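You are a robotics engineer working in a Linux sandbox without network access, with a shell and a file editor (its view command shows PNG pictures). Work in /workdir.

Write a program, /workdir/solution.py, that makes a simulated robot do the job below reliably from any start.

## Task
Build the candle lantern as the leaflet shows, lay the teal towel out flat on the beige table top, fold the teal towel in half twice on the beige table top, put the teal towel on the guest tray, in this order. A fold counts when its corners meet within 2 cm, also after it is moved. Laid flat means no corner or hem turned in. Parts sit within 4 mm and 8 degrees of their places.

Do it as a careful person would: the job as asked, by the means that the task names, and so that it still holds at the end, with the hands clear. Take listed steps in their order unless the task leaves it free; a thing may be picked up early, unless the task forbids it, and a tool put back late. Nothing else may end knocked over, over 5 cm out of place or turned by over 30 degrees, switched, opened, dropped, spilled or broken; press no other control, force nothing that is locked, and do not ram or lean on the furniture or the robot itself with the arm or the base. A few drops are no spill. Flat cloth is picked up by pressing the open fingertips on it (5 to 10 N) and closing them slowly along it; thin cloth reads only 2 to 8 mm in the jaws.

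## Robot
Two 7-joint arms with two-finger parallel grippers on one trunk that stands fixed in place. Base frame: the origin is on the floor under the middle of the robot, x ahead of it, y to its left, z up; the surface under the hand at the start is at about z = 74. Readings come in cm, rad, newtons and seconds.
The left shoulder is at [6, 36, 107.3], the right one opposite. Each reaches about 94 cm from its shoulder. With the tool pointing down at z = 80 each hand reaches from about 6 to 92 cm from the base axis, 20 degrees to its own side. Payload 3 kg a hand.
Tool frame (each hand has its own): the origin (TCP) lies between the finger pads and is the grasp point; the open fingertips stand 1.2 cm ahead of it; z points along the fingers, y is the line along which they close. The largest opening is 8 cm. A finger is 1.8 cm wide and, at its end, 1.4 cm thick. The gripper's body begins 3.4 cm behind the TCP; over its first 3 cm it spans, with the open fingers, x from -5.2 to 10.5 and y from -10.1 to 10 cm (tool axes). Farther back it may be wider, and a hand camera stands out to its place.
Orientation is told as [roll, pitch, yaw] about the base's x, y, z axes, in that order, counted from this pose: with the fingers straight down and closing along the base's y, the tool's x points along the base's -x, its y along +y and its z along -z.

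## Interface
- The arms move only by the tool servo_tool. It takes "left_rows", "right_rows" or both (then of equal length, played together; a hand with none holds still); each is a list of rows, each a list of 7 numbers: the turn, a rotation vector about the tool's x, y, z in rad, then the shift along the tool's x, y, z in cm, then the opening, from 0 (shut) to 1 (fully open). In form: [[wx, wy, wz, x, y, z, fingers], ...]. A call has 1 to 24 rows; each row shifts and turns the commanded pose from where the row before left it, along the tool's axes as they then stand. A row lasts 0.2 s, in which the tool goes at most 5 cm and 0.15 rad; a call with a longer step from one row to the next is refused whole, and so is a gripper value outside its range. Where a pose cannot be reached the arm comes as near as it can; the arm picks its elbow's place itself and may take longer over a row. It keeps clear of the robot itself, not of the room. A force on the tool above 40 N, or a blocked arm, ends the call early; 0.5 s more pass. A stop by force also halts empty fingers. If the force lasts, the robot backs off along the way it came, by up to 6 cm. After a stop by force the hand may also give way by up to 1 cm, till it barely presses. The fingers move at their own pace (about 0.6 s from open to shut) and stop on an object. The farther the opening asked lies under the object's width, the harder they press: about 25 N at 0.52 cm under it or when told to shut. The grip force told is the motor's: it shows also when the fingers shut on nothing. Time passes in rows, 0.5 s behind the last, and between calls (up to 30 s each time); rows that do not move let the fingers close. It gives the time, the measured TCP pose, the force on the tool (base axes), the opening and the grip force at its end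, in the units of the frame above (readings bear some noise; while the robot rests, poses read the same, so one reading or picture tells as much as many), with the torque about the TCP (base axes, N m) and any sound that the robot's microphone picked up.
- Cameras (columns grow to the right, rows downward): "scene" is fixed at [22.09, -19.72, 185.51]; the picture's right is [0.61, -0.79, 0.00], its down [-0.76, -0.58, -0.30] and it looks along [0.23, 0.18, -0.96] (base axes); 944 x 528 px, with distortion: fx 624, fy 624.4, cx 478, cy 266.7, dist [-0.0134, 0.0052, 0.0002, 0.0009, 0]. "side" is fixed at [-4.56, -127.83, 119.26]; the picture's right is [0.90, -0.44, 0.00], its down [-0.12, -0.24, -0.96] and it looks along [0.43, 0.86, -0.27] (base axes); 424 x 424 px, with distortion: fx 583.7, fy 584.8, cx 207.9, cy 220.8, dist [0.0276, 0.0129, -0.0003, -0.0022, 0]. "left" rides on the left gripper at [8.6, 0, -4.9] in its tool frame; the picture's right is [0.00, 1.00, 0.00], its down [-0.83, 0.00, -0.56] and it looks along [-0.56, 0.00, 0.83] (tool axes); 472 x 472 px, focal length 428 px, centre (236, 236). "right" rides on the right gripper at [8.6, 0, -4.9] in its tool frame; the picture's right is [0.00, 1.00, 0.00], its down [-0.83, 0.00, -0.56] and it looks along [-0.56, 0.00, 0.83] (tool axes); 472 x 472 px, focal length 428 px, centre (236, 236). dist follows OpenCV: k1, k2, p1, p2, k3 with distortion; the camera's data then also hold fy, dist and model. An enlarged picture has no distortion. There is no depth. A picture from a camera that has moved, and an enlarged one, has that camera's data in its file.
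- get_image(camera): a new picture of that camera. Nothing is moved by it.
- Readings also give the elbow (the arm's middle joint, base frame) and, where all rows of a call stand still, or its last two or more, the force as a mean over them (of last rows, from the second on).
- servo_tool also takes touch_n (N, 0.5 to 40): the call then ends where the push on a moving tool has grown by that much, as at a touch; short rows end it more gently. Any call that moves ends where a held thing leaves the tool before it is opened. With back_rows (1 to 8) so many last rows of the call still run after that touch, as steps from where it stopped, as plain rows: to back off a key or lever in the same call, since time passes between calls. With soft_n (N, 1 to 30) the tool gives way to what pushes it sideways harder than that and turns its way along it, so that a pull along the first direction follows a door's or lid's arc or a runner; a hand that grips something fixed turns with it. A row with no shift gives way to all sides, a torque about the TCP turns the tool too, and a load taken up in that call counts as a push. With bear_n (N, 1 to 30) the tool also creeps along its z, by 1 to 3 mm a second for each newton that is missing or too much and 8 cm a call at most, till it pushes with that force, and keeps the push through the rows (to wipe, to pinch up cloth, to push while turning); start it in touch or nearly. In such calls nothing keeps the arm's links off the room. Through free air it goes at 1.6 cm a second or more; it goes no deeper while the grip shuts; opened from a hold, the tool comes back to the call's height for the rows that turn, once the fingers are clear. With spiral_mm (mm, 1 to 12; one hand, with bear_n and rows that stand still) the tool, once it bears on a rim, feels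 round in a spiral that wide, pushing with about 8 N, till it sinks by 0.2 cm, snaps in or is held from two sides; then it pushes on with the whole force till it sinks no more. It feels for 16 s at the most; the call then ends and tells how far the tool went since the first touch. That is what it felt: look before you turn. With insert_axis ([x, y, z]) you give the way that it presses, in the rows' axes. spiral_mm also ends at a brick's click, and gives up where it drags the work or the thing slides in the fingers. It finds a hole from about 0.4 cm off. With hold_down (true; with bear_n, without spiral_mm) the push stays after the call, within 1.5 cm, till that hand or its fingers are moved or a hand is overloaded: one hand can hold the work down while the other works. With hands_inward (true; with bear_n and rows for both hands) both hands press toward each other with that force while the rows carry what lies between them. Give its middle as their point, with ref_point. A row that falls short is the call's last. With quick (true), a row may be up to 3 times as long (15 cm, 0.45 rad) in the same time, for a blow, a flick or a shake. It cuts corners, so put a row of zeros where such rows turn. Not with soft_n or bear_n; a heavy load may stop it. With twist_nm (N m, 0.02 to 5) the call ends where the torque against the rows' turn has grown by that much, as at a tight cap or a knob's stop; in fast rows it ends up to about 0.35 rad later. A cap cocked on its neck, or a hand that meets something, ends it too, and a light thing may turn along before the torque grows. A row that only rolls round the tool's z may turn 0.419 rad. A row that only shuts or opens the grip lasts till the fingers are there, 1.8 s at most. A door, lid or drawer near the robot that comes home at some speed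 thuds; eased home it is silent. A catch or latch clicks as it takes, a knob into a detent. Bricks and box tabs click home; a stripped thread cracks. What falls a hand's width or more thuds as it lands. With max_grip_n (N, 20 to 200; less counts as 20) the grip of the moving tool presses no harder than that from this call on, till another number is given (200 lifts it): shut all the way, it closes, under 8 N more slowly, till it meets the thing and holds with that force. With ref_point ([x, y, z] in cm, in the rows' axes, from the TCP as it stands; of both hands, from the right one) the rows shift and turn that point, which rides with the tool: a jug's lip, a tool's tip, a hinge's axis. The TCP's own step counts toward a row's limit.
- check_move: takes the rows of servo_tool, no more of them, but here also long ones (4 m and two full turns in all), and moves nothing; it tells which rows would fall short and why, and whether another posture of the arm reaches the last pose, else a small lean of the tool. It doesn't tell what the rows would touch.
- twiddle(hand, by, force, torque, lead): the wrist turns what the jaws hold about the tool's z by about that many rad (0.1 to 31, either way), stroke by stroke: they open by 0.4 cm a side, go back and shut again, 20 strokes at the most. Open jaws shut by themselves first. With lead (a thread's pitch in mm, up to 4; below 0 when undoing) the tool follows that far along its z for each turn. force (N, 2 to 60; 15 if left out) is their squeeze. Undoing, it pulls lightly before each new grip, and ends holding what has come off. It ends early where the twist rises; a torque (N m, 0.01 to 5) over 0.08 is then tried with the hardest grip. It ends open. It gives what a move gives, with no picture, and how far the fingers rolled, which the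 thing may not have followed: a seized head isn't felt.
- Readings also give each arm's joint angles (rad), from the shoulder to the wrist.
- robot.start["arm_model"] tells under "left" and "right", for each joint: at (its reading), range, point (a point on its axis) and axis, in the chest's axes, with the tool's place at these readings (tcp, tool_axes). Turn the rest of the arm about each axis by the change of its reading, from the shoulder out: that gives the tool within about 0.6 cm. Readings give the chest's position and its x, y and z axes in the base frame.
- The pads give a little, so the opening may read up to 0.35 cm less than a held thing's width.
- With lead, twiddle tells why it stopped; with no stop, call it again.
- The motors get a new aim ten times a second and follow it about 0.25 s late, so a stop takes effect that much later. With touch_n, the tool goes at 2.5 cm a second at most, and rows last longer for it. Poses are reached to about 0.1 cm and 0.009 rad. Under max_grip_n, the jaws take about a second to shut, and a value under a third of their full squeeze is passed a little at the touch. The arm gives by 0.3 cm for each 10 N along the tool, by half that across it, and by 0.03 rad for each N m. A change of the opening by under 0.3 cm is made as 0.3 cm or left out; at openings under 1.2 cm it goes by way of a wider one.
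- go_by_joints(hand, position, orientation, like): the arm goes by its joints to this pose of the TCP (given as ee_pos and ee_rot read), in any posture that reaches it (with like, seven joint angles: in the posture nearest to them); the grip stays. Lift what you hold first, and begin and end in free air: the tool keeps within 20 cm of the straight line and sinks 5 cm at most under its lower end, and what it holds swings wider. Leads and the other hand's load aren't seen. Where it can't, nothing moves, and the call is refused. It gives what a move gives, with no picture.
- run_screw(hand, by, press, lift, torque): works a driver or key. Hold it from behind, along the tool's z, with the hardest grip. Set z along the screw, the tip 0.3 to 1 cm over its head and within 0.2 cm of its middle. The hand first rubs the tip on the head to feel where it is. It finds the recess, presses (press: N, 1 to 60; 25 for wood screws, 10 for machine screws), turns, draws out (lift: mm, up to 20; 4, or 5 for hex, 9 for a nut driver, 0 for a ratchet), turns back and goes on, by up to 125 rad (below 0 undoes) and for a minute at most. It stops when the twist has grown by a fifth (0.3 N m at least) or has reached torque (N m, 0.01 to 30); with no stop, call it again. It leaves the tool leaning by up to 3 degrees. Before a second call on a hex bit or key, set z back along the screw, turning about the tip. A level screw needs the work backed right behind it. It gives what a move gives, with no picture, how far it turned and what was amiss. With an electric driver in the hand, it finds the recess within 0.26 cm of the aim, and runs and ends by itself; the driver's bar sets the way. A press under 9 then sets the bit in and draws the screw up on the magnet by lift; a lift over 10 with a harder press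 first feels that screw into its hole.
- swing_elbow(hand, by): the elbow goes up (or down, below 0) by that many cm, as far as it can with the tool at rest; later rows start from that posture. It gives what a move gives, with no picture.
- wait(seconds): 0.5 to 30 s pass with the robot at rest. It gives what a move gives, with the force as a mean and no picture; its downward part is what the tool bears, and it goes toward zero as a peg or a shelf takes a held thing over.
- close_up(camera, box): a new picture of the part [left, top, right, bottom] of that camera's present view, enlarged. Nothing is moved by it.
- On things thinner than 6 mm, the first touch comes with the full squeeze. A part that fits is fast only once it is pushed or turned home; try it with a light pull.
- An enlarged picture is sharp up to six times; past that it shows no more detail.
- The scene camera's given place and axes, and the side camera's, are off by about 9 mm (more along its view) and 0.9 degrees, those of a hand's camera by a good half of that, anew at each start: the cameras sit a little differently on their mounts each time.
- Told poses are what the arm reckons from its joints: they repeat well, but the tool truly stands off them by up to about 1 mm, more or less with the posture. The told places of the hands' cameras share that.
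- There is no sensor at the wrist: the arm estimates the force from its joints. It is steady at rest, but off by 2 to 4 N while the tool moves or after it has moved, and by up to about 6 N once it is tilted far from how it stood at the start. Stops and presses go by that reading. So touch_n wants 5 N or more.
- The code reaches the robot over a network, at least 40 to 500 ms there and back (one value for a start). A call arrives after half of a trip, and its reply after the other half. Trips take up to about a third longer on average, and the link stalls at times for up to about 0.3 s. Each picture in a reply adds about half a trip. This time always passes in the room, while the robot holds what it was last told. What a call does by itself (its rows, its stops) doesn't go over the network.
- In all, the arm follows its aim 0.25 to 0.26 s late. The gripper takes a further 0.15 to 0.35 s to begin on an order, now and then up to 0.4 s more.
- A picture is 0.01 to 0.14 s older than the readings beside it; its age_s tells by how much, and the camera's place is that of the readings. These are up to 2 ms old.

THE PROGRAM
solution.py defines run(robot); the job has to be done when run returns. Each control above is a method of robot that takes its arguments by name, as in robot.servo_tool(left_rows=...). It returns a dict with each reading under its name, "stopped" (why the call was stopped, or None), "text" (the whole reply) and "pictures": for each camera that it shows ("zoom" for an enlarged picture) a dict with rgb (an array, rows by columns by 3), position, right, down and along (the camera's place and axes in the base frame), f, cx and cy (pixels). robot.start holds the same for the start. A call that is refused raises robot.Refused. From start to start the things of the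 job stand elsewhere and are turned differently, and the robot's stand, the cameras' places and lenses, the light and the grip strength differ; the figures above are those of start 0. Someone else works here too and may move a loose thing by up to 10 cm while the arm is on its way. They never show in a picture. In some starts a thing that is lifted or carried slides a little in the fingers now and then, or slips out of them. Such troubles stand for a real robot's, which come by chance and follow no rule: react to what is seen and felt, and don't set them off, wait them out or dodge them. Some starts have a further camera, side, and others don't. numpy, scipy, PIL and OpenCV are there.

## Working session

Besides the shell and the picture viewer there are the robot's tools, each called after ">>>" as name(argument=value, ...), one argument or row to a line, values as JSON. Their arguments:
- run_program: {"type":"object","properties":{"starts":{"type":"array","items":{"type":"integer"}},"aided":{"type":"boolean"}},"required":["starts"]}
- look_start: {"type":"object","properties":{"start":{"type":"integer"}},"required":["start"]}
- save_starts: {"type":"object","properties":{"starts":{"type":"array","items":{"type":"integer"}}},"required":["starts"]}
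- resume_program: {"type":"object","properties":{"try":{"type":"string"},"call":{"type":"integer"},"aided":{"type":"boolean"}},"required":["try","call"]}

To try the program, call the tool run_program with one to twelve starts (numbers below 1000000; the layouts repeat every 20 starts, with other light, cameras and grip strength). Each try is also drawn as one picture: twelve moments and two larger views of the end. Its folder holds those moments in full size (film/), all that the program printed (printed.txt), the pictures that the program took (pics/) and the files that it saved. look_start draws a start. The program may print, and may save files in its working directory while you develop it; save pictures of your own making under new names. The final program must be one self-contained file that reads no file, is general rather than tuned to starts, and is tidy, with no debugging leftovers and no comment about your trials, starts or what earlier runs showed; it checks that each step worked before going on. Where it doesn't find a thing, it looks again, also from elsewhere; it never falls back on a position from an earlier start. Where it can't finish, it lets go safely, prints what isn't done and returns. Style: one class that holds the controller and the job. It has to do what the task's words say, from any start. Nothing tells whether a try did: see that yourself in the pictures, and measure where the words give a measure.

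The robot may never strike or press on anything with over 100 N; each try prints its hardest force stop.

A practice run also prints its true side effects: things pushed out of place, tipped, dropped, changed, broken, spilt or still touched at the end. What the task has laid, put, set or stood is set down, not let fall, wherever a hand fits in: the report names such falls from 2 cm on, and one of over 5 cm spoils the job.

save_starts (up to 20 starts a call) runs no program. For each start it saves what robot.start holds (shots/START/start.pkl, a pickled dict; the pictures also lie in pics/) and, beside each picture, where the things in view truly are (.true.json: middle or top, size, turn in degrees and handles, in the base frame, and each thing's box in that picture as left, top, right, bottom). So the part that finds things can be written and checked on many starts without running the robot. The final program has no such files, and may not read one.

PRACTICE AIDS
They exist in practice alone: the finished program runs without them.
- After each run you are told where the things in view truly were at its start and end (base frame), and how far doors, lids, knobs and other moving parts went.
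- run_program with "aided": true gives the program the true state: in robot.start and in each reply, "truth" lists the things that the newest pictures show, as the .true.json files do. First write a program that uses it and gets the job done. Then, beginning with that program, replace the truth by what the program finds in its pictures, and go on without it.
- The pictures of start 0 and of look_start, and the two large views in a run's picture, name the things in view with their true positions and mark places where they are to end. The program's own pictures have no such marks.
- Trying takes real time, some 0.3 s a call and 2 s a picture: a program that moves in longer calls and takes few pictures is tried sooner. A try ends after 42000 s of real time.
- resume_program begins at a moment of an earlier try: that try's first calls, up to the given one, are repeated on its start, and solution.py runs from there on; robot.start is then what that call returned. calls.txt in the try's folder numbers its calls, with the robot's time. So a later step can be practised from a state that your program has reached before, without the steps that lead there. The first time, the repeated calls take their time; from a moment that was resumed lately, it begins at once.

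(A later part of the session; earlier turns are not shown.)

>>> run_program(
  starts=[515,528,540,542,544,546,548,549,550,553,558,559],
  aided=false,
)

```text
start 515: the program ran to its end; ended at 650 s after 316 calls; force stops 0; side effects: none; picture: runs/057_start515/film.png
truly, at the start (base frame, cm): brass candle cup middle [52.6, 32.7, 75.1], turned 36.0 degrees; votive candle middle [59.1, 41.0, 76.7], turned 94.0 degrees; amber glass chimney middle [72.5, 33.5, 78.2], turned -124.0 degrees; teal towel middle [56.8, -3.9, 75.9], its own corners [[50.5, -0.8, 74.3], [60.2, 9.0, 75.1], [65.2, -15.9, 74.3], [43.7, -15.6, 74.3]], 33% lying open; beige table top top [73.4, 1.0, 74.0], turned -90.0 degrees; guest tray top [56.9, -33.5, 74.6], turned -90.0 degrees; guest tray middle [60.4, -33.5, 75.1], turned -90.0 degrees
truly, at the end (base frame, cm): brass candle cup middle [73.9, -33.4, 75.7], turned 2.0 degrees; votive candle middle [74.0, -33.4, 77.7], turned 95.0 degrees; amber glass chimney middle [73.9, -33.5, 79.2], turned -123.0 degrees; teal towel middle [56.5, -34.1, 75.9], its own corners [[66.0, -25.4, 76.4], [66.6, -26.3, 75.5], [66.1, -26.3, 74.9], [65.9, -26.7, 77.9]], 25% lying open; beige table top top [73.4, 1.0, 74.0], turned -90.0 degrees; guest tray top [56.9, -33.5, 74.6], turned -90.0 degrees; guest tray middle [60.4, -33.5, 75.1], turned -90.0 degrees
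The cup stands in its seat.
The candle stands in its seat.
The chimney stands in its seat.
The towel lies flat, 44.8 by 30.4 cm.
The folded towel's corners meet within 1.5 cm.
The folded towel's corners meet within 1.4 cm.
Done: the lantern is built and the folded towel lies on the tray.

start 528: the program ran to its end; ended at 522 s after 358 calls; force stops 0; side effects: none; picture: runs/057_start528/film.png
truly, at the start (base frame, cm): brass candle cup middle [31.5, 19.7, 75.1], turned 111.0 degrees; votive candle middle [56.5, 39.3, 76.7], turned -73.0 degrees; amber glass chimney middle [45.5, 51.8, 78.2], turned -46.0 degrees; teal towel middle [45.7, 2.8, 75.9], its own corners [[39.6, 6.0, 74.3], [48.4, 15.4, 74.8], [53.3, -9.6, 74.3], [33.1, -0.5, 75.0]], 29% lying open; beige table top top [58.4, 1.0, 74.0], turned -90.0 degrees; guest tray top [41.9, -33.5, 74.6], turned -90.0 degrees; guest tray middle [45.4, -33.5, 75.1], turned -90.0 degrees; leaflet middle [77.3, 6.5, 87.3], turned -101.0 degrees
truly, at the end (base frame, cm): brass candle cup middle [59.0, -33.3, 75.7], turned 105.0 degrees; votive candle middle [59.1, -33.2, 77.7], turned -72.0 degrees; amber glass chimney middle [21.1, 3.7, 7.1], turned -109.0 degrees; teal towel middle [45.7, 2.8, 75.9], its own corners [[39.6, 6.0, 74.3], [48.4, 15.4, 74.8], [53.3, -9.6, 74.3], [33.1, -0.5, 75.0]], 29% lying open; beige table top top [58.4, 1.0, 74.0], turned -90.0 degrees; guest tray top [41.9, -33.4, 74.6], turned -90.0 degrees; guest tray middle [45.4, -33.4, 75.1], turned -90.0 degrees
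The cup stands in its seat.
The candle stands in its seat.
Setback: stopped in row 9 (right hand): the held thing left the tool; the commanded pose is now the measured one
Setback: the chimney is no longer where it was
Setback: the chimney was not found
Setback: the chimney was not found
Setback: the chimney was not found
Setback: the chimney was not found
Setback: the chimney was not found
Setback: the chimney was not found
Not done: the lantern and the towel (the chimney could not be put in its place).

start 540: the program ran to its end; ended at 747 s after 334 calls; force stops 0; side effects: none; picture: runs/057_start540/film.png
truly, at the start (base frame, cm): brass candle cup middle [47.4, 36.3, 75.1], turned 120.0 degrees; votive candle middle [33.4, 17.6, 76.7], turned 42.0 degrees; amber glass chimney middle [50.2, 21.9, 78.2], turned -113.0 degrees; teal towel middle [50.0, -12.5, 76.1], its own corners [[43.2, -10.2, 74.3], [52.0, 0.3, 75.0], [60.7, -22.1, 74.3], [38.8, -16.4, 75.2]], 27% lying open; beige table top top [63.4, -14.0, 74.0], turned -90.0 degrees; guest tray top [46.9, -48.5, 74.6], turned -90.0 degrees; guest tray middle [50.4, -48.5, 75.1], turned -90.0 degrees; leaflet middle [84.0, 0.4, 87.3], turned -92.0 degrees
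truly, at the end (base frame, cm): brass candle cup middle [64.0, -47.7, 75.7], turned -125.0 degrees; votive candle middle [64.0, -47.6, 77.7], turned 44.0 degrees; amber glass chimney middle [64.0, -47.6, 79.2], turned -110.0 degrees; teal towel middle [46.7, -48.1, 75.9], its own corners [[56.3, -39.7, 76.2], [55.6, -39.3, 75.5], [55.7, -39.3, 74.9], [55.6, -40.1, 77.6]], 26% lying open; beige table top top [63.4, -14.0, 74.0], turned -90.0 degrees; guest tray top [47.0, -48.1, 74.6], turned -89.0 degrees; guest tray middle [50.5, -48.0, 75.1], turned -89.0 degrees
Setback: the cup does not stand in its seat
The cup stands in its seat.
The candle stands in its seat.
The chimney stands in its seat.
The towel lies flat, 44.6 by 30.3 cm.
The folded towel's corners meet within 1.4 cm.
The folded towel's corners meet within 0.8 cm.
Done: the lantern is built and the folded towel lies on the tray.

start 542: the program ran to its end; ended at 661 s after 272 calls; force stops 0; side effects: none; picture: runs/057_start542/film.png
truly, at the start (base frame, cm): brass candle cup middle [40.5, 36.3, 75.1], turned -168.0 degrees; votive candle middle [52.4, 40.1, 76.7], turned -110.0 degrees; amber glass chimney middle [54.3, 27.2, 78.2], turned 126.0 degrees; teal towel middle [45.5, -5.3, 76.0], its own corners [[39.1, -2.5, 74.3], [48.8, 7.4, 74.8], [53.6, -18.0, 74.3], [35.5, -8.2, 76.0]], 29% lying open; beige table top top [58.4, -4.0, 74.0], turned -90.0 degrees; guest tray top [41.9, -38.5, 74.6], turned -90.0 degrees; leaflet middle [75.9, 7.2, 87.3], turned -103.0 degrees; guest tray middle [45.4, -38.5, 75.1], turned -90.0 degrees
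truly, at the end (base frame, cm): brass candle cup middle [59.0, -38.3, 75.7], turned -166.0 degrees; votive candle middle [59.0, -38.2, 77.7], turned -53.0 degrees; amber glass chimney middle [59.0, -38.2, 79.2], turned 126.0 degrees; teal towel middle [40.8, -37.6, 75.9], its own corners [[51.2, -30.4, 75.4], [51.4, -29.8, 76.0], [50.9, -30.6, 76.8], [50.7, -30.7, 74.9]], 26% lying open; beige table top top [58.4, -4.0, 74.0], turned -90.0 degrees; guest tray top [41.9, -38.4, 74.6], turned -90.0 degrees; guest tray middle [45.4, -38.4, 75.1], turned -90.0 degrees
The cup stands in its seat.
The candle stands in its seat.
The chimney stands in its seat.
The towel lies flat, 44.7 by 30.4 cm.
The folded towel's corners meet within 1.2 cm.
The folded towel's corners meet within 1.2 cm.
Done: the lantern is built and the folded towel lies on the tray.

start 544: the program ran to its end; ended at 737 s after 315 calls; force stops 1, the hardest at 40 N; side effects: none; picture: runs/057_start544/film.png
truly, at the start (base frame, cm): brass candle cup middle [37.8, 37.5, 75.1], turned -103.0 degrees; votive candle middle [43.5, 45.8, 76.7], turned -49.0 degrees; amber glass chimney middle [55.9, 36.1, 78.2], turned 3.0 degrees; teal towel middle [41.7, 2.3, 76.0], its own corners [[37.0, 6.9, 74.3], [49.7, 12.5, 74.7], [45.2, -13.3, 74.3], [30.0, 3.9, 74.8]], 29% lying open; beige table top top [58.4, 1.0, 74.0], turned -90.0 degrees; guest tray top [41.9, -33.5, 74.6], turned -90.0 degrees; leaflet middle [76.2, 13.8, 87.3], turned -96.0 degrees; guest tray middle [45.4, -33.5, 75.1], turned -90.0 degrees
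truly, at the end (base frame, cm): brass candle cup middle [58.8, -33.3, 75.7], turned -147.0 degrees; votive candle middle [58.8, -33.2, 77.7], turned -47.0 degrees; amber glass chimney middle [58.9, -33.1, 79.2], turned 3.0 degrees; teal towel middle [40.8, -33.4, 75.9], its own corners [[50.9, -27.1, 77.1], [51.1, -26.3, 74.9], [51.4, -26.4, 75.5], [51.7, -26.1, 76.7]], 25% lying open; beige table top top [58.4, 1.0, 74.0], turned -90.0 degrees; guest tray top [41.7, -33.4, 74.6], turned -90.0 degrees; guest tray middle [45.3, -33.4, 75.1], turned -90.0 degrees
The cup stands in its seat.
The candle stands in its seat.
The chimney stands in its seat.
Setback: stopped in row 17 (left hand): the held thing left the tool; the commanded pose is now the measured one
The towel lies flat, 44.8 by 30.3 cm.
The folded towel's corners meet within 1.3 cm.
The folded towel's corners meet within 1.5 cm.
Done: the lantern is built and the folded towel lies on the tray.

start 546: the program ran to its end; ended at 619 s after 270 calls; force stops 0; side effects: none; picture: runs/057_start546/film.png
truly, at the start (base frame, cm): brass candle cup middle [65.6, 37.2, 75.1], turned 106.0 degrees; votive candle middle [69.2, 21.5, 76.7], turned 121.0 degrees; amber glass chimney middle [48.1, 29.2, 78.2], turned 104.0 degrees; teal towel middle [63.7, 0.0, 76.1], its own corners [[60.2, 6.1, 74.3], [74.1, 8.2, 75.3], [62.6, -13.5, 74.3], [52.6, 4.2, 74.4]], 27% lying open; beige table top top [73.4, -4.0, 74.0], turned -90.0 degrees; guest tray top [56.9, -38.5, 74.6], turned -90.0 degrees; guest tray middle [60.4, -38.5, 75.1], turned -90.0 degrees; leaflet middle [87.7, 13.2, 87.3], turned -79.0 degrees
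truly, at the end (base frame, cm): brass candle cup middle [74.0, -38.5, 75.7], turned 106.0 degrees; votive candle middle [74.1, -38.4, 77.7], turned 120.0 degrees; amber glass chimney middle [73.9, -38.3, 79.2], turned 105.0 degrees; teal towel middle [55.7, -39.3, 75.9], its own corners [[65.8, -31.3, 75.4], [65.6, -30.8, 76.0], [65.4, -31.8, 76.9], [65.2, -31.8, 74.9]], 26% lying open; beige table top top [73.4, -4.0, 74.0], turned -90.0 degrees; guest tray top [56.9, -38.5, 74.6], turned -90.0 degrees; guest tray middle [60.4, -38.5, 75.1], turned -90.0 degrees
The cup stands in its seat.
The candle stands in its seat.
The chimney stands in its seat.
The towel lies flat, 44.8 by 30.0 cm.
The folded towel's corners meet within 1.2 cm.
The folded towel's corners meet within 1.3 cm.
Done: the lantern is built and the folded towel lies on the tray.

start 548: the program ran to its end; ended at 538 s after 254 calls; force stops 0; side effects: none; picture: runs/057_start548/film.png
truly, at the start (base frame, cm): brass candle cup middle [31.5, 19.7, 75.1], turned 111.0 degrees; votive candle middle [56.5, 39.3, 76.7], turned -73.0 degrees; amber glass chimney middle [45.5, 51.8, 78.2], turned -46.0 degrees; teal towel middle [45.7, 2.8, 75.9], its own corners [[39.6, 6.0, 74.3], [48.4, 15.4, 74.8], [53.3, -9.6, 74.3], [33.1, -0.5, 75.0]], 29% lying open; beige table top top [58.4, 1.0, 74.0], turned -90.0 degrees; guest tray top [41.9, -33.5, 74.6], turned -90.0 degrees; leaflet middle [77.3, 6.5, 87.3], turned -101.0 degrees; guest tray middle [45.4, -33.5, 75.1], turned -90.0 degrees
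truly, at the end (base frame, cm): brass candle cup middle [59.0, -33.6, 75.7], turned 110.0 degrees; votive candle middle [58.9, -33.6, 77.7], turned -73.0 degrees; amber glass chimney middle [58.9, -33.5, 79.2], turned -45.0 degrees; teal towel middle [40.9, -33.9, 75.9], its own corners [[51.1, -25.7, 76.2], [51.2, -26.5, 75.5], [50.8, -26.7, 74.9], [50.7, -26.6, 77.7]], 26% lying open; beige table top top [58.4, 1.0, 74.0], turned -90.0 degrees; guest tray top [41.9, -33.5, 74.6], turned -90.0 degrees; guest tray middle [45.4, -33.5, 75.1], turned -90.0 degrees
The cup stands in its seat.
The candle stands in its seat.
The chimney stands in its seat.
The towel lies flat, 45.0 by 30.3 cm.
The folded towel's corners meet within 1.3 cm.
The folded towel's corners meet within 1.1 cm.
Done: the lantern is built and the folded towel lies on the tray.

start 549: the program ran to its end; ended at 1079 s after 471 calls; force stops 0; side effects: none; picture: runs/057_start549/film.png
truly, at the start (base frame, cm): brass candle cup middle [56.5, 41.5, 75.1], turned 63.0 degrees; votive candle middle [57.9, 30.3, 76.7], turned 9.0 degrees; amber glass chimney middle [69.7, 27.3, 78.2], turned -159.0 degrees; teal towel middle [54.2, -8.4, 76.1], its own corners [[47.6, -5.0, 74.3], [57.6, 4.4, 75.0], [61.8, -19.8, 74.3], [43.4, -10.6, 75.7]], 29% lying open; beige table top top [68.4, -9.0, 74.0], turned -90.0 degrees; guest tray top [51.9, -43.5, 74.6], turned -90.0 degrees; guest tray middle [55.4, -43.5, 75.1], turned -90.0 degrees; leaflet middle [80.8, -1.4, 87.3], turned -92.0 degrees
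truly, at the end (base frame, cm): brass candle cup middle [69.1, -43.5, 75.7], turned 121.0 degrees; votive candle middle [69.1, -43.5, 77.7], turned 9.0 degrees; amber glass chimney middle [69.2, -43.5, 79.2], turned -159.0 degrees; teal towel middle [51.8, -41.6, 75.9], its own corners [[62.6, -34.9, 75.8], [62.7, -34.9, 76.4], [62.2, -35.7, 76.8], [61.9, -34.7, 75.3]], 27% lying open; beige table top top [68.4, -9.0, 74.0], turned -90.0 degrees; guest tray top [52.1, -42.9, 74.6], turned -92.0 degrees; guest tray middle [55.6, -43.0, 75.1], turned -92.0 degrees
The cup stands in its seat.
The candle stands in its seat.
The chimney stands in its seat.
The towel lies flat, 44.9 by 30.4 cm.
Setback: the first fold is askew
The towel lies flat, 45.0 by 30.3 cm.
The folded towel's corners meet within 1.5 cm.
The folded towel's corners meet within 1.1 cm.
Done: the lantern is built and the folded towel lies on the tray.

start 550: the program ran to its end; ended at 819 s after 319 calls; force stops 1, the hardest at 40 N; side effects: none; picture: runs/057_start550/film.png
truly, at the start (base frame, cm): brass candle cup middle [50.5, 28.9, 75.1], turned -127.0 degrees; votive candle middle [41.0, 12.2, 76.7], turned 88.0 degrees; amber glass chimney middle [61.8, 31.3, 78.2], turned 113.0 degrees; teal towel middle [63.0, -11.5, 76.0], its own corners [[57.1, -7.6, 74.3], [67.6, 0.5, 74.9], [69.2, -24.4, 74.3], [50.4, -13.1, 75.1]], 28% lying open; beige table top top [68.4, -14.0, 74.0], turned -90.0 degrees; guest tray top [51.9, -48.5, 74.6], turned -90.0 degrees; guest tray middle [55.4, -48.5, 75.1], turned -90.0 degrees; leaflet middle [84.4, -2.3, 87.3], turned -86.0 degrees
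truly, at the end (base frame, cm): brass candle cup middle [68.9, -48.6, 75.7], turned -128.0 degrees; votive candle middle [68.9, -48.5, 77.7], turned 87.0 degrees; amber glass chimney middle [68.9, -48.5, 79.2], turned 112.0 degrees; teal towel middle [51.1, -47.0, 76.0], its own corners [[62.3, -40.5, 76.1], [62.4, -40.9, 75.5], [61.8, -41.2, 74.9], [61.4, -40.8, 77.8]], 25% lying open; beige table top top [68.4, -14.0, 74.0], turned -90.0 degrees; guest tray top [51.9, -48.2, 74.6], turned -91.0 degrees; guest tray middle [55.5, -48.3, 75.1], turned -91.0 degrees
Setback: stopped in row 5 (right hand): the force on the tool passed its limit at 40 N (the readings are from after the stop); the commanded pose is now the measured one
The cup stands in its seat.
The candle stands in its seat.
The chimney stands in its seat.
The towel lies flat, 44.9 by 30.2 cm.
The folded towel's corners meet within 1.3 cm.
The folded towel's corners meet within 1.1 cm.
Done: the lantern is built and the folded towel lies on the tray.

start 553: the program ran to its end; ended at 1297 s after 587 calls; force stops 0; side effects: none; picture: runs/057_start553/film.png
truly, at the start (base frame, cm): brass candle cup middle [51.8, 30.7, 75.1], turned 145.0 degrees; votive candle middle [63.9, 39.0, 76.7], turned -90.0 degrees; amber glass chimney middle [66.3, 54.0, 78.2], turned -74.0 degrees; teal towel middle [73.6, -1.9, 76.1], its own corners [[69.1, 3.1, 74.3], [79.7, 10.4, 75.8], [79.8, -11.1, 74.3], [61.0, -4.3, 77.3]], 29% lying open; beige table top top [78.4, 1.0, 74.0], turned -90.0 degrees; guest tray top [61.9, -33.5, 74.6], turned -90.0 degrees; guest tray middle [65.4, -33.5, 75.1], turned -90.0 degrees; leaflet middle [90.8, 5.3, 87.3], turned -89.0 degrees
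truly, at the end (base frame, cm): brass candle cup middle [79.0, -33.6, 75.7], turned 141.0 degrees; votive candle middle [79.0, -33.6, 77.7], turned -124.0 degrees; amber glass chimney middle [79.0, -33.6, 79.2], turned -133.0 degrees; teal towel middle [60.9, -34.6, 75.9], its own corners [[70.1, -26.6, 74.9], [69.1, -25.7, 76.9], [69.8, -25.1, 76.2], [70.7, -26.3, 75.6]], 25% lying open; beige table top top [78.4, 1.0, 74.0], turned -90.0 degrees; guest tray top [61.9, -33.5, 74.6], turned -90.0 degrees; guest tray middle [65.4, -33.5, 75.1], turned -90.0 degrees
Setback: the cup is no longer where it was
The cup stands in its seat.
The candle stands in its seat.
The chimney stands in its seat.
The towel lies flat, 44.6 by 30.1 cm.
The folded towel's corners meet within 1.5 cm.
Setback: the folded towel's upper layers overhang the lower ones
Setback: the towel's hanging end was not found
The towel lies flat, 44.8 by 30.3 cm.
The folded towel's corners meet within 1.0 cm.
The folded towel's corners meet within 1.4 cm.
Done: the lantern is built and the folded towel lies on the tray.

start 558: the program ran to its end; ended at 518 s after 257 calls; force stops 0; side effects: none; picture: runs/057_start558/film.png
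truly, at the start (base frame, cm): brass candle cup middle [45.7, 14.0, 75.1], turned 26.0 degrees; votive candle middle [77.5, 14.0, 76.7], turned 110.0 degrees; amber glass chimney middle [68.1, 30.9, 78.2], turned -30.0 degrees; teal towel middle [64.9, -14.2, 76.1], its own corners [[61.0, -8.5, 74.3], [74.8, -5.3, 75.4], [67.1, -28.9, 74.3], [53.9, -10.4, 75.0]], 28% lying open; beige table top top [73.4, -14.0, 74.0], turned -90.0 degrees; guest tray top [56.9, -48.5, 74.6], turned -90.0 degrees; guest tray middle [60.4, -48.5, 75.1], turned -90.0 degrees; leaflet middle [93.0, -2.0, 87.3], turned -86.0 degrees
truly, at the end (base frame, cm): brass candle cup middle [73.9, -48.5, 75.7], turned 25.0 degrees; votive candle middle [73.9, -48.4, 77.7], turned 111.0 degrees; amber glass chimney middle [73.9, -48.4, 79.2], turned -30.0 degrees; teal towel middle [56.1, -48.7, 76.0], its own corners [[65.9, -40.2, 76.4], [66.3, -41.1, 75.3], [65.3, -40.9, 74.9], [65.4, -41.2, 78.3]], 25% lying open; beige table top top [73.4, -14.0, 74.0], turned -90.0 degrees; guest tray top [56.8, -48.5, 74.6], turned -90.0 degrees; guest tray middle [60.3, -48.5, 75.1], turned -90.0 degrees
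The cup stands in its seat.
The candle stands in its seat.
The chimney stands in its seat.
The towel lies flat, 45.1 by 30.3 cm.
The folded towel's corners meet within 1.4 cm.
The folded towel's corners meet within 1.4 cm.
Done: the lantern is built and the folded towel lies on the tray.

start 559: the program ran to its end; ended at 1355 s after 594 calls; force stops 0; side effects: none; picture: runs/057_start559/film.png
truly, at the start (base frame, cm): brass candle cup middle [56.5, 21.8, 75.1], turned -158.0 degrees; votive candle middle [41.8, 36.8, 76.7], turned 57.0 degrees; amber glass chimney middle [40.5, 22.6, 78.2], turned -159.0 degrees; teal towel middle [54.9, -3.2, 76.2], its own corners [[48.2, -1.8, 74.3], [55.8, 9.7, 75.1], [65.3, -12.2, 74.3], [44.5, -7.7, 75.3]], 27% lying open; beige table top top [63.4, -9.0, 74.0], turned -90.0 degrees; guest tray top [46.9, -43.5, 74.6], turned -90.0 degrees; guest tray middle [50.4, -43.5, 75.1], turned -90.0 degrees; leaflet middle [77.7, -0.1, 87.3], turned -102.0 degrees
truly, at the end (base frame, cm): brass candle cup middle [64.0, -43.4, 75.7], turned 167.0 degrees; votive candle middle [64.0, -43.3, 77.7], turned 11.0 degrees; amber glass chimney middle [64.0, -43.3, 79.2], turned -159.0 degrees; teal towel middle [46.4, -43.8, 75.9], its own corners [[57.1, -36.9, 75.5], [57.2, -36.5, 76.1], [56.8, -37.5, 76.8], [56.6, -37.2, 74.9]], 25% lying open; beige table top top [63.4, -9.0, 74.0], turned -90.0 degrees; guest tray top [46.9, -43.5, 74.6], turned -90.0 degrees; guest tray middle [50.4, -43.5, 75.1], turned -90.0 degrees
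The cup stands in its seat.
The candle stands in its seat.
The chimney stands in its seat.
The towel lies flat, 44.5 by 30.5 cm.
Setback: stopped in row 1 (left hand): the arm was blocked (arm near the other arm); the commanded pose is now the measured one
The towel lies flat, 45.0 by 30.3 cm.
The folded towel's corners meet within 1.3 cm.
The folded towel's corners meet within 1.4 cm.
Done: the lantern is built and the folded towel lies on the tray.
```

```bash
cd /workdir; ls runs | tail -15; ls runs/057_start528; cat runs/057_start528/printed.txt | tail -40; cmp solution.py src/main.py && echo same; wc -l solution.py
```

```text
056_start535
056_start536
056_start537
057_start515
057_start528
057_start540
057_start542
057_start544
057_start546
057_start548
057_start549
057_start550
057_start553
057_start558
057_start559
calls.txt
film
film.png
pics
printed.txt
solution.py
The cup stands in its seat.
The candle stands in its seat.
Setback: stopped in row 9 (right hand): the held thing left the tool; the commanded pose is now the measured one
Setback: the chimney is no longer where it was
Setback: the chimney was not found
Setback: the chimney was not found
Setback: the chimney was not found
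Setback: the chimney was not found
Setback: the chimney was not found
Setback: the chimney was not found
Not done: the lantern and the towel (the chimney could not be put in its place).
same
1429 solution.py
```

View /workdir/runs/057_start528/film.png

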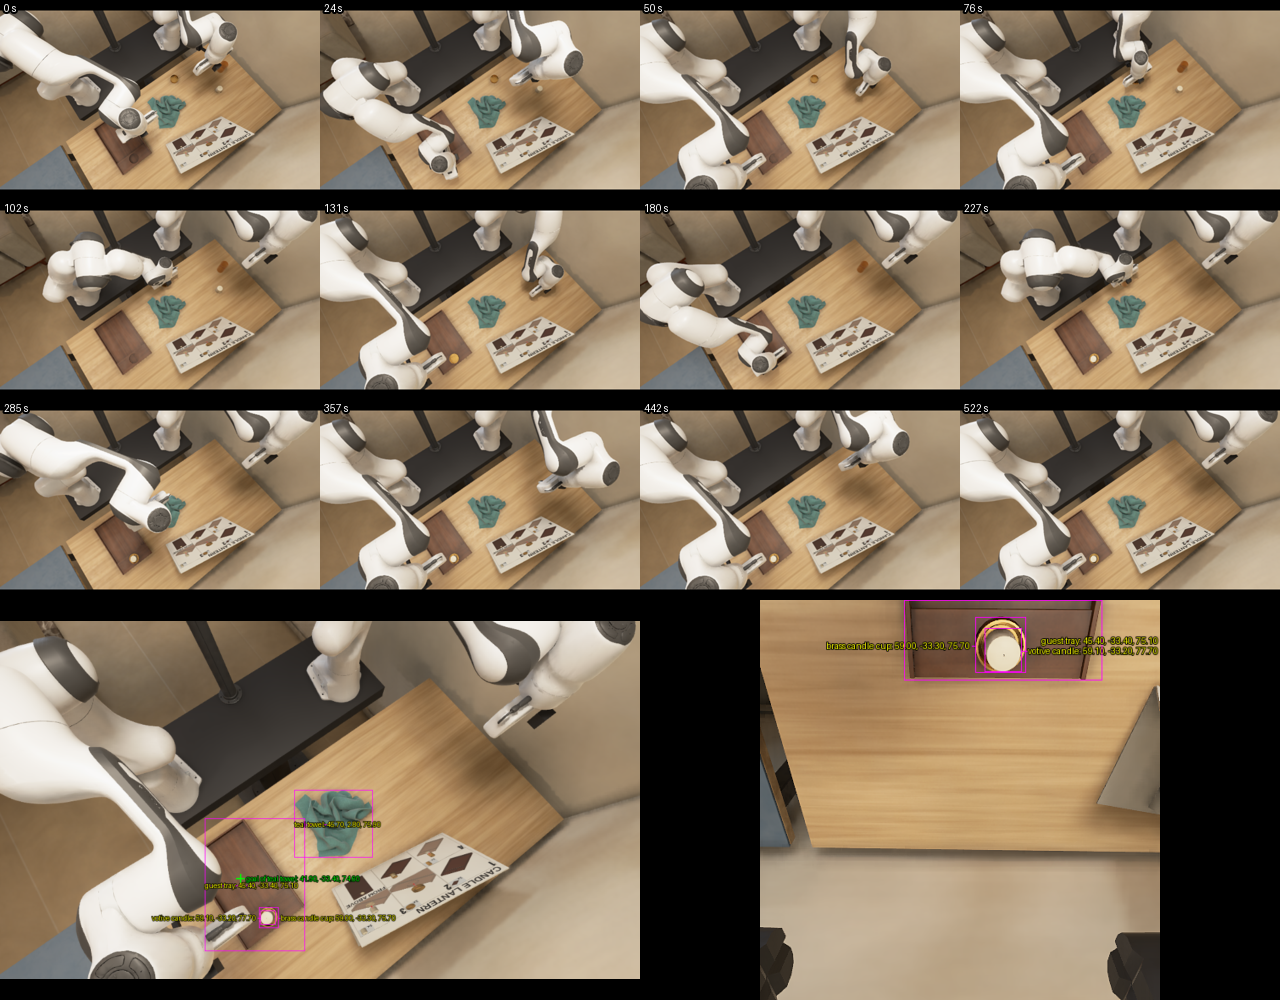

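```bash
cd /workdir; sed -n 1,480p solution.py
```

```text
"""Builds the candle lantern, lays the teal towel flat, folds it twice and puts it on the guest tray.

Lengths are in cm and angles in rad, in the robot's base frame. Things are found with the two hand
cameras. A step that goes wrong raises RuntimeError; the job then looks again and repeats the step.
"""
import itertools
import math
from types import SimpleNamespace as Record

import cv2
import numpy as np
from scipy import ndimage
from scipy.optimize import least_squares
from scipy.spatial.transform import Rotation

HANDS = ("left", "right")
SIDE = {"left": 1, "right": -1}
OTHER = {"left": "right", "right": "left"}
OPEN = 8.0
TABLE = 74.0
PATIENCE = 2400                                 # seconds after which the towel is not spread anew
CELL = 0.2                                      # grid of the maps of the table
GRID_X, GRID_Y = np.arange(14, 104, CELL), np.arange(-76, 76, CELL)

# In the leaflet's order. Heights count from the part's foot, but seat and lip (the highest thing
# that the foot must pass on its way in) count from the table. clarity is the least score of its rim;
# hue is how much bluer than the wood a part looks that may fall over.
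PARTS = {
    "cup": Record(radii=(2.9, 2.65), height=2.2, grip=2.3, seat=0.6, lip=1.6, clarity=0.5, hue=None),
    "candle": Record(radii=(1.85,), height=5.2, grip=4.2, seat=1.0, lip=2.8, clarity=0.52, hue=0.25),
    "chimney": Record(radii=(2.6, 2.37), height=8.4, grip=6.6, seat=0.95, lip=6.5, clarity=0.45, hue=-0.45),
}
POCKET = Record(radii=(2.975,), height=1.55)
TRAY = Record(length=35.0, width=22.0, height=2.2, floor=0.6, pocket=13.5, bay=-3.5, bay_size=(26.5, 20.6))
LEAFLET = Record(width=42.0, height=26.5, depth=19.3, lean=0.49)
TOWEL = Record(length=44.6, width=29.5, thick=0.55)
WOOD = (0.2, -0.35)                             # the wood's red and blue over its green, as logarithms
WHITE = math.log(258)                           # a colour above this is overexposed


def vec(*values):
    return np.array(values, float)


def unit(v):
    return v / (np.linalg.norm(v) + 1e-9)


def across(v):
    return vec(-v[1], v[0])


def heading(v):
    return math.atan2(v[1], v[0])


def wrap(angle):
    return (angle + math.pi) % (2 * math.pi) - math.pi


def above(xy, height):
    return vec(xy[0], xy[1], TABLE + height)


def attitude(yaw=0.0, pitch=0.0, roll=0.0):
    """The tool's axes, as columns, for an orientation as the robot tells it."""
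    return Rotation.from_euler("xyz", [roll, pitch, yaw]).as_matrix() @ np.diag([-1.0, 1.0, -1.0])


def tilted(axes, way, angle):
    """The axes turned so that the wrist leans by that angle toward a level direction."""
    return Rotation.from_rotvec(angle * vec(*across(way), 0)).as_matrix() @ axes


def on_tips(point, axes, opening=None):
    """The pose that has the middle of the fingertips at a point."""
    return point - 1.2 * axes[:, 2], axes, opening


def yaw_of(axes):
    return wrap(heading(axes[:, 1]) - math.pi / 2)


def lattice(*ranges):
    return np.stack(np.meshgrid(*ranges, indexing="ij"), -1).reshape(-1, len(ranges))


def largest(mask):
    labels, count = ndimage.label(mask)
    return labels == 1 + np.argmax(np.bincount(labels.ravel())[1:]) if count else mask


def cells(mask):
    return np.argwhere(mask) * CELL + (GRID_X[0], GRID_Y[0])


def is_teal(red, blue):
    return (red + blue / 2 < -0.15) & (red < -0.2)


def rectangle(points):
    """The smallest rectangle round the points: its middle, length, width and long axis."""
    middle, (length, width), angle = cv2.minAreaRect(points.astype(np.float32))
    axis = vec(math.cos(math.radians(angle)), math.sin(math.radians(angle)))
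    if length < width:
        length, width, axis = width, length, across(axis)
    return Record(middle=vec(*middle), length=length + CELL, width=width + CELL, axis=axis)


# Points on the open fingers, and on the gripper's body, camera and wrist, in tool axes.
FINGERS = lattice([-0.9, 0.9], [-5.4, 5.4], [1.2, -1])
HULL = np.vstack([
    lattice(np.linspace(-5.2, 4, 5), np.linspace(-10.2, 10.2, 9), [-3.4, -7, -11]),
    lattice(np.linspace(6, 11, 3), [-3.5, 0, 3.5], [-3.4, -7, -11]),
    lattice([-7, 0, 7], [-7, 0, 7], [-16, -22, -28]),
])


class Job:
    def __init__(self, robot):
        self.robot = robot
        self.state = {}
        self.pose = {}
        self.opening = dict.fromkeys(HANDS, OPEN)
        self.mount = {hand: np.zeros(6) for hand in HANDS}    # how far each camera sits off its told place
        self.wood = {}                                        # the table's colour in each camera
        self.dazzled = set()                                  # the hands whose cameras overexpose the table
        self.places = {}                                      # where the foot of each lantern part is
        self.last_seen = {}
        self.mirages = []                                     # places where a part seemed to be but was not
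        self.held = dict.fromkeys(HANDS)
        self.clutter = None                                   # points of the table that are taken otherwise
        self.tray = self.pocket = self.leaflet = None
        self.near = self.wall = None                          # the table's near and left edges
        self.note(robot.start)

    # ------------------------------------------------------------------ moving

    def note(self, reply):
        self.state.update(reply)
        for hand in HANDS:
            roll, pitch, yaw = self.state[hand + "_ee_rot"]
            self.pose[hand] = (vec(*self.state[hand + "_ee_pos"]), attitude(yaw, pitch, roll))

    def at(self, hand):
        return self.pose[hand][0]

    def gap(self, hand):
        return self.state[hand + "_finger_gap"]

    def play(self, steps, **options):
        """Plays each hand's list of (position, axes, opening), a row each; returns why it stopped."""
        count = len(next(iter(steps.values())))
        before = dict(self.pose)
        for first in range(0, count, 24):
            rows = {}
            for hand, poses in steps.items():
                rows[hand + "_rows"] = []
                for position, axes, opening in poses[first:first + 24]:
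                    old_position, old_axes = before[hand]
                    turn = Rotation.from_matrix(old_axes.T @ axes).as_rotvec()
                    shift = old_axes.T @ (position - old_position)
                    rows[hand + "_rows"].append([*turn.tolist(), *shift.tolist(), float(opening / OPEN)])
                    before[hand], self.opening[hand] = (position, axes), opening
            reply = self.robot.servo_tool(**rows, **options)
            self.note(reply)
            if reply["stopped"]:
                return reply["stopped"]
        return None

    def move(self, paths, speed=4.6, **options):
        """Takes each hand through its waypoints (position, axes, opening); what is left out stays.

        speed is in cm a row. With touch_n it returns whether the hand touched something.
        """
        if "left" in paths and self.wall and self.state["left_elbow"][1] > max(39, self.wall - 15):
            self.raise_elbow()
        keys = [{hand: (*self.pose[hand], self.opening[hand]) for hand in paths}]
        for index in range(max(map(len, paths.values()))):
            key = {}
            for hand, path in paths.items():
                given = path[index] if index < len(path) else ()
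                key[hand] = tuple(old if new is None else new
                                  for old, new in itertools.zip_longest(keys[-1][hand], given))
            keys.append(key)
        spans = [max(max(np.linalg.norm(b[hand][0] - a[hand][0]) / speed,
                         Rotation.from_matrix(a[hand][1].T @ b[hand][1]).magnitude() / 0.14, 1e-3)
                     for hand in paths) for a, b in zip(keys, keys[1:])]
        marks = np.r_[0, np.cumsum(spans)]
        weights = np.ones(math.ceil(marks[-1] + 1))
        weights[[0, -1]] = 0.5
        steps = {hand: [] for hand in paths}
        for mark in np.cumsum(weights) / weights.sum() * marks[-1]:
            index = int(np.clip(np.searchsorted(marks, mark) - 1, 0, len(spans) - 1))
            share = (mark - marks[index]) / spans[index]
            for hand in paths:
                (start, axes, _), (end, end_axes, opening) = keys[index][hand], keys[index + 1][hand]
                turn = Rotation.from_rotvec(Rotation.from_matrix(axes.T @ end_axes).as_rotvec() * share)
                steps[hand].append((start + (end - start) * share, axes @ turn.as_matrix(), opening))
        stopped = self.play(steps, **options)
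        if stopped and "as was asked" not in stopped:
            raise RuntimeError(stopped)
        return bool(stopped)

    def raise_elbow(self):
        """Brings the left elbow back over its shoulder, away from the wall."""
        try:
            self.note(self.robot.swing_elbow(hand="left", by=15))
        except self.robot.Refused:
            pass

    def over(self, hand, z):
        """The point over a hand at least so high; farther from the shoulder where the arm cannot fold so tightly."""
        position, axes = self.pose[hand]
        arm, by = (position - 20.7 * axes[:, 2])[:2] - (6, 36 * SIDE[hand]), max(0, z - position[2])
        return position + (*(unit(arm) * np.clip(2 * (32.5 - np.linalg.norm(arm)), 0, by)), by)

    def rise(self, hands, by, speed=3.0):
        self.move({hand: [(self.over(hand, self.at(hand)[2] + by),)] for hand in hands}, speed)

    def travel(self, goals, height=20.0):
        """Takes each hand to its (position, axes, opening), going up before it goes across."""
        self.move({hand: [(self.over(hand, min(TABLE + height, goal[0][2])),), goal] for hand, goal in goals.items()})

    def fingers(self, hands, openings, **options):
        return self.play({hand: [(*self.pose[hand], opening) for opening in openings] for hand in hands}, **options)

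    def park(self, hand):
        """Lifts a hand out of the way and gives its arm a plain posture, the elbow over the shoulder."""
        home = vec(58, min(self.wall - 15 if self.wall else 36, 42) if hand == "left" else -38, TABLE + 44)
        if hand == "left" and self.at(hand)[0] < 46:
            self.travel({hand: (vec(54, self.at(hand)[1] + 4, max(self.at(hand)[2], TABLE + 18)),)}, 13)
        if np.linalg.norm(self.at(hand) - home) > 2:
            self.travel({hand: (home, attitude(), OPEN)})
        if abs(self.state[hand + "_joint angles"][2]) > 0.3:
            swing = -SIDE[hand] * heading(home[:2] - (6, 36 * SIDE[hand]))
            try:
                self.note(self.robot.go_by_joints(hand=hand, position=home.tolist(), orientation=[0, 0, 0],
                                                  like=[swing, -0.1, 0, 2.1, 0, 1.1, swing]))
            except self.robot.Refused:
                pass

    @staticmethod
    def strain(hand, position, axes):
        """How far a pose lies outside what the arm reaches with ease; 0 inside."""
        shoulder, forward = vec(6, 36 * SIDE[hand], 107.3), axes[:, 2]
        arm = position - 20.7 * forward - shoulder
        reach = np.linalg.norm(arm - 8.8 * unit(arm - (arm @ forward) * forward))
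        roll = wrap(SIDE[hand] * (yaw_of(axes) - heading(arm)) + 0.8)
        return max(0, 23 - reach, reach - 70.5, -SIDE[hand] * position[1] - 23) + 10 * max(0, abs(roll) - 2.6)

    def room(self, position, axes, ignore=None):
        """The least distance between the open gripper at a pose and the things round it."""
        points = position + np.vstack([FINGERS, HULL]) @ axes.T
        xy, height = points[:, :2], points[:, 2] - TABLE
        gaps = [height[len(FINGERS):] + 0.5, self.wall - points[:, 1],
                np.maximum(np.linalg.norm(xy - self.pocket[:2], axis=1) - 4, height - 10)]
        for name, foot in self.places.items():
            if name != ignore:
                gaps.append(np.maximum(np.linalg.norm(xy - foot[:2], axis=1) - PARTS[name].radii[0] - 0.7,
                                       points[:, 2] - foot[2] - PARTS[name].height + 0.7))
        along, side = np.abs((xy - self.tray.middle) @ np.c_[self.tray.axis, across(self.tray.axis)]).T
        gaps.append(np.max([along - TRAY.length / 2, side - TRAY.width / 2, height - TRAY.height + 0.7], 0))
        depth, side = ((xy - self.leaflet.foot) @ np.c_[self.leaflet.back, across(self.leaflet.back)]).T
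        gaps.append(np.max([np.abs(side) - LEAFLET.width / 2, depth - LEAFLET.depth, height - LEAFLET.height,
                            height * math.sin(LEAFLET.lean) - depth * math.cos(LEAFLET.lean)], 0))
        return min(map(np.min, gaps))

    def stance(self, hand, position, yaws, pitches=(0, 0.15, -0.15, 0.3, 0.45), ignore=None):
        """The best axes for working at a position; yaws maps each allowed yaw to what it costs."""
        choices = []
        for (yaw, cost), pitch in itertools.product(yaws.items(), pitches):
            axes = attitude(yaw, pitch)
            room = self.room(position, axes, ignore)
            fault = self.strain(hand, position, axes) + 10 * max(0, 0.8 - room)
            cost += 2 * (abs(pitch) + fault + max(0, 2 - room))
            choices.append(Record(cost=cost, fault=fault, axes=axes, yaw=yaw, pitch=pitch))
        return min(choices, key=lambda choice: choice.cost)

    @staticmethod
    def viewpoint(target, height, pitch, yaw=0.0):
        """The open hand's pose from which its camera, so high over a point, has that point in the middle."""
        axes = attitude(yaw, pitch)
        sight = axes @ (-0.561, 0, 0.828)
        return target + sight * height / sight[2] - axes @ (8.6, 0, -4.9), axes, OPEN

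    def overlook(self, hand, spot, height, pitch):
        """A viewpoint over a spot on the table; a lower and more slanting one where the arm needs it."""
        poses = [self.viewpoint(above(spot, 0), height - 20 * less, pitch - less) for less in np.arange(0, 0.55, 0.1)]
        for position, _, _ in poses:
            position[1] = SIDE[hand] * max(SIDE[hand] * position[1], -14)
        return min(poses, key=lambda pose: self.strain(hand, pose[0] + (2, 0, 1), pose[1]))

    # ------------------------------------------------------------------ seeing

    def look(self, hand):
        """A picture with its colour gradients, its colours relative to the wood, and where no finger is."""
        picture = self.robot.get_image(camera=hand)["pictures"][hand]
        rgb = picture["rgb"].astype(np.float32)
        red, green, blue = cv2.split(np.log(cv2.GaussianBlur(rgb, (0, 0), 0.9) + 8))
        tint = np.dstack([red - green, blue - green, green])
        if hand not in self.wood:
            wood = (tint[..., 0] > 0.05) & (tint[..., 1] < -0.2) & (green >= np.median(green))
            if np.mean(green > WHITE) > 0.15 or wood.mean() < 0.01:
                self.dazzled.add(hand)
            self.wood[hand] = (*WOOD, WHITE) if hand in self.dazzled else np.median(tint[wood], 0)
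        tint -= self.wood[hand]
        if hand in self.dazzled:
            tint[red > WHITE, 0] = 0
        smooth = np.log(cv2.GaussianBlur(rgb, (0, 0), 1.2) + 20)
        free = np.ones(green.shape, np.float32)
        slot = int(max(0, 18 * self.gap(hand) - 25))
        free[355:, :236 - slot] = free[355:, 236 + slot:] = 0
        return Record(hand=hand, picture=picture, tint=tint, free=free,
                      slopes=[cv2.Sobel(smooth, -1, dx, 1 - dx, scale=0.125) for dx in (1, 0)])

    def in_camera(self, view, points, mount=None):
        """Points of the base frame in the camera's own axes."""
        mount = self.mount[view.hand] if mount is None else mount
        axes = np.array([view.picture[name] for name in ("right", "down", "along")], float)
        origin = view.picture["position"] + mount[:3] @ axes
        return (points - origin) @ (Rotation.from_rotvec(mount[3:]).as_matrix() @ axes).T

    def pixels(self, view, points):
        local = self.in_camera(view, points)
        centre = view.picture["cx"], view.picture["cy"]
        return (view.picture["f"] * local[..., :2] / np.maximum(local[..., 2:], 1) + centre).astype(np.float32)

    def chart(self, view, height):
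        """A view as a map of the level plane at that height: three layers of colour, and where it saw."""
        pixels = self.pixels(view, lattice(GRID_X, GRID_Y, [TABLE + height])).reshape(len(GRID_X), -1, 2)
        seen = cv2.remap(view.free, pixels, None, cv2.INTER_LINEAR) > 0.99
        return *cv2.split(cv2.remap(view.tint, pixels, None, cv2.INTER_LINEAR)), seen

    def edge_scores(self, view, centres, points, tangents):
        """How clearly the view shows an outline, given by points and their tangents, at each centre; 0 to 1."""
        scores = []
        for batch in np.array_split(centres, 1 + len(centres) // 5000):
            pixels = self.pixels(view, batch[:, None] + points)
            way = self.pixels(view, batch[:, None] + points + 0.02 * tangents) - pixels
            way /= np.linalg.norm(way, axis=-1, keepdims=True) + 1e-9
            slope_u, slope_v = (cv2.remap(slope, pixels, None, cv2.INTER_LINEAR) for slope in view.slopes)
            edge = np.maximum(0, np.linalg.norm(slope_u * way[..., 1:] - slope_v * way[..., :1], axis=-1)
                              - np.linalg.norm(slope_u * way[..., :1] + slope_v * way[..., 1:], axis=-1))
            scores.append((edge / (edge + 0.025)).mean(1))
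        return np.concatenate(scores)

    def ring_scores(self, view, radii, centres, angles):
        """The edge scores of level circles of these radii round each centre."""
        ring = np.vstack([radius * np.c_[np.cos(angles), np.sin(angles), 0 * angles] for radius in radii])
        return self.edge_scores(view, centres, ring, np.cross((0, 0, 1), ring))

    def fallen_scores(self, view, part, centres, angle):
        """The edge scores of a part that lies on its side at each centre, its axis at that angle."""
        axis, arc = vec(math.cos(angle), math.sin(angle), 0), np.linspace(0.3, math.pi - 0.3, 10)
        side = part.radii[0] * unit(np.cross(axis, centres.mean(0) - view.picture["position"]))
        rim = np.outer(np.cos(arc), side) + np.outer(np.sin(arc), np.cross(axis, side))
        flank = np.outer(np.linspace(-0.45, 0.45, 10) * part.height, axis)
        points = np.vstack([rim + part.height / 2 * axis, rim - part.height / 2 * axis, flank + side, flank - side])
        return self.edge_scores(view, centres, points, np.vstack([np.cross(axis, rim)] * 2 + [axis] * 20))

    def fit_ring(self, view, radii, guess, span, depth=0.0, angles=np.linspace(0, 2 * math.pi, 48, endpoint=False)):
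        """The centre of the best ring within span of a guess (and depth along the sight), and its score."""
        step = 0.1
        for _ in range(3):
            ways = np.array([(1, 0, 0), (0, 1, 0), 3 * unit(guess - view.picture["position"])])
            counts = [round(size / step) for size in (span, span, depth / 3)]
            centres = guess + step * lattice(*(np.arange(-count, count + 1) for count in counts)) @ ways
            scores = self.ring_scores(view, radii, centres, angles)
            guess, span, depth, step = centres[scores.argmax()], step, min(depth, 3 * step), step / 3
        return guess, scores.max()

    def calibrate(self, hand, radii, centre, views):
        """Finds how the camera sits on its mount from views of one ring at a known height."""
        sightings = []
        for view in views:
            seen, score = self.fit_ring(view, radii, centre, 2.2, 3.0)
            if score > 0.4:
                sightings.append((view, self.in_camera(view, seen)))

        def misfit(unknowns):
            parts = [unknowns[:3] / (0.4, 0.4, 0.8), unknowns[3:6] / 0.006]
            for view, seen in sightings:
                local = self.in_camera(view, vec(*unknowns[6:], centre[2]), unknowns[:6])
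                parts.append((local[:2] - seen[:2] * local[2] / seen[2]) / (0.01 + 0.001 * seen[2]))
                parts.append([(local[2] - seen[2]) / (0.05 + 0.0006 * seen[2] ** 2)])
            return np.concatenate(parts)

        if len(sightings) < 3:
            return False
        fit = least_squares(misfit, np.r_[np.zeros(6), centre[:2]], x_scale=[1, 1, 1, 0.02, 0.02, 0.02, 1, 1])
        if np.abs(fit.fun).max() > 5:
            return False
        self.mount[hand] = fit.x[:6]
        return True

    def views_from(self, hand, poses):
        for pose in poses:
            self.travel({hand: pose})
            yield self.look(hand)

    def look_down(self, hand, target, height):
        """A close view of a point, from straight above if the arm can manage that."""
        poses = [self.viewpoint(target, height, pitch, -SIDE[hand] * yaw)
                 for pitch in (0.58, 0.3) for yaw in (0, 0.8, 1.6)]
        self.travel({hand: min(poses, key=lambda pose: self.strain(hand, *pose[:2])
                               + max(0, 3 - self.room(*pose[:2])))})
        return self.look(hand)

    def find_tray(self):
        """Finds the dark tray and the pocket at its far end; returns the view that showed them."""
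        spots = [(55, -40), (50, -50), (62, -30), (48, -25), (66, -48)]
        if self.tray:
            spots.insert(0, self.tray.middle)
        for view in self.views_from("right", [self.overlook("right", spot, 55, 0.3) for spot in spots]):
            red, blue, light, seen = self.chart(view, TRAY.height)
            dark = ndimage.binary_closing(seen & (red + blue > 0.13) & (red > 0) & (light < -0.35), iterations=2)
            dark = largest(ndimage.binary_opening(ndimage.binary_fill_holes(dark), iterations=3))
            if not dark.any():
                continue
            tray = rectangle(cells(dark))
            if abs(tray.length - TRAY.length) < 2.5 and abs(tray.width - TRAY.width) < 2.5:
                tray.axis *= np.sign(tray.axis[0])
                self.tray = tray
                self.pocket = above(tray.middle + TRAY.pocket * tray.axis, POCKET.height)
                return view
        raise RuntimeError("the tray was not found")

    def find_edges(self, views):
        """Finds the table's near and left edges, where the wood gives way to grey."""
        greys = []
        for view in views:
            red, blue, _, seen = self.chart(view, 0)
            greys.append(np.ma.masked_array(blue - red, ~seen))
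        grey = np.ma.mean(np.ma.stack(greys), 0)

        def edge(band, axis, places, outward):
            profile = np.where(band.count(axis) > 25, np.ma.median(band, axis).filled(0), np.nan)
            shown = ~np.isnan(profile)
            wood = largest(ndimage.binary_closing(shown & (np.nan_to_num(profile) < 0.09), iterations=3))
            if not wood.any():
                raise RuntimeError("the table's edges were not found")
            return outward * np.max(outward * places[wood])

        self.near = edge(grey[:, GRID_Y > self.tray.middle[1] + 15], 1, GRID_X, -1)
        self.wall = edge(grey[(GRID_X > self.near + 2) & (GRID_X < self.near + 32)], 0, GRID_Y, 1)

    def find_leaflet(self, views, least):
        """Finds the foot of the standing leaflet: a line with wood before it and paper behind it."""
        votes = 0
        for view in views:
            red, blue, _, seen = self.chart(view, 0)
            paper = (blue - red > 0.3) & (red + blue / 2 > -0.12)
            votes = votes + seen * (1.0 * paper - (np.abs(blue - red) < 0.12))
        votes = np.sign(votes).astype(np.float32)[::2, ::2]
        offsets = lattice(*[np.arange(-65, 66) * 2 * CELL] * 2)
        best = (0, None, None)
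        for angle in np.radians(np.arange(-30, 31, 1.5)):
            back = vec(math.cos(angle), math.sin(angle))
            depth, side = offsets @ back, np.abs(offsets @ across(back)) - LEAFLET.width / 2
            inside = (depth > 0) & (depth < 2) & (side < 0)
            kernel = (2.0 * inside - ((np.abs(depth) < 2) & (side < 3))).reshape(131, 131)
            scores = cv2.filter2D(votes, -1, kernel / np.abs(kernel).sum(), borderType=cv2.BORDER_CONSTANT)
            row, column = np.unravel_index(scores.argmax(), scores.shape)
            if scores.max() > best[0]:
                best = scores.max(), vec(GRID_X[2 * row], GRID_Y[2 * column]), back
        if best[0] > least:
            self.leaflet = Record(foot=best[1], back=best[2])

    def barred(self, ground):
        """Which of these places hold no loose part: those under the leaflet, in the pocket or seen to be empty."""
        depth, side = ((ground - self.leaflet.foot) @ np.c_[self.leaflet.back, across(self.leaflet.back)]).T
        barred = ((np.linalg.norm(ground - self.pocket[:2], axis=1) < 5)
                  | ((depth > -2) & (np.abs(side) < LEAFLET.width / 2 + 1)))
        for place in self.mirages:
            barred |= np.linalg.norm(ground - place[:2], axis=1) < 1
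        return barred

    def find_parts(self, names, views):
        """Finds standing parts by their rims, which agree between the views only at the right height."""
```

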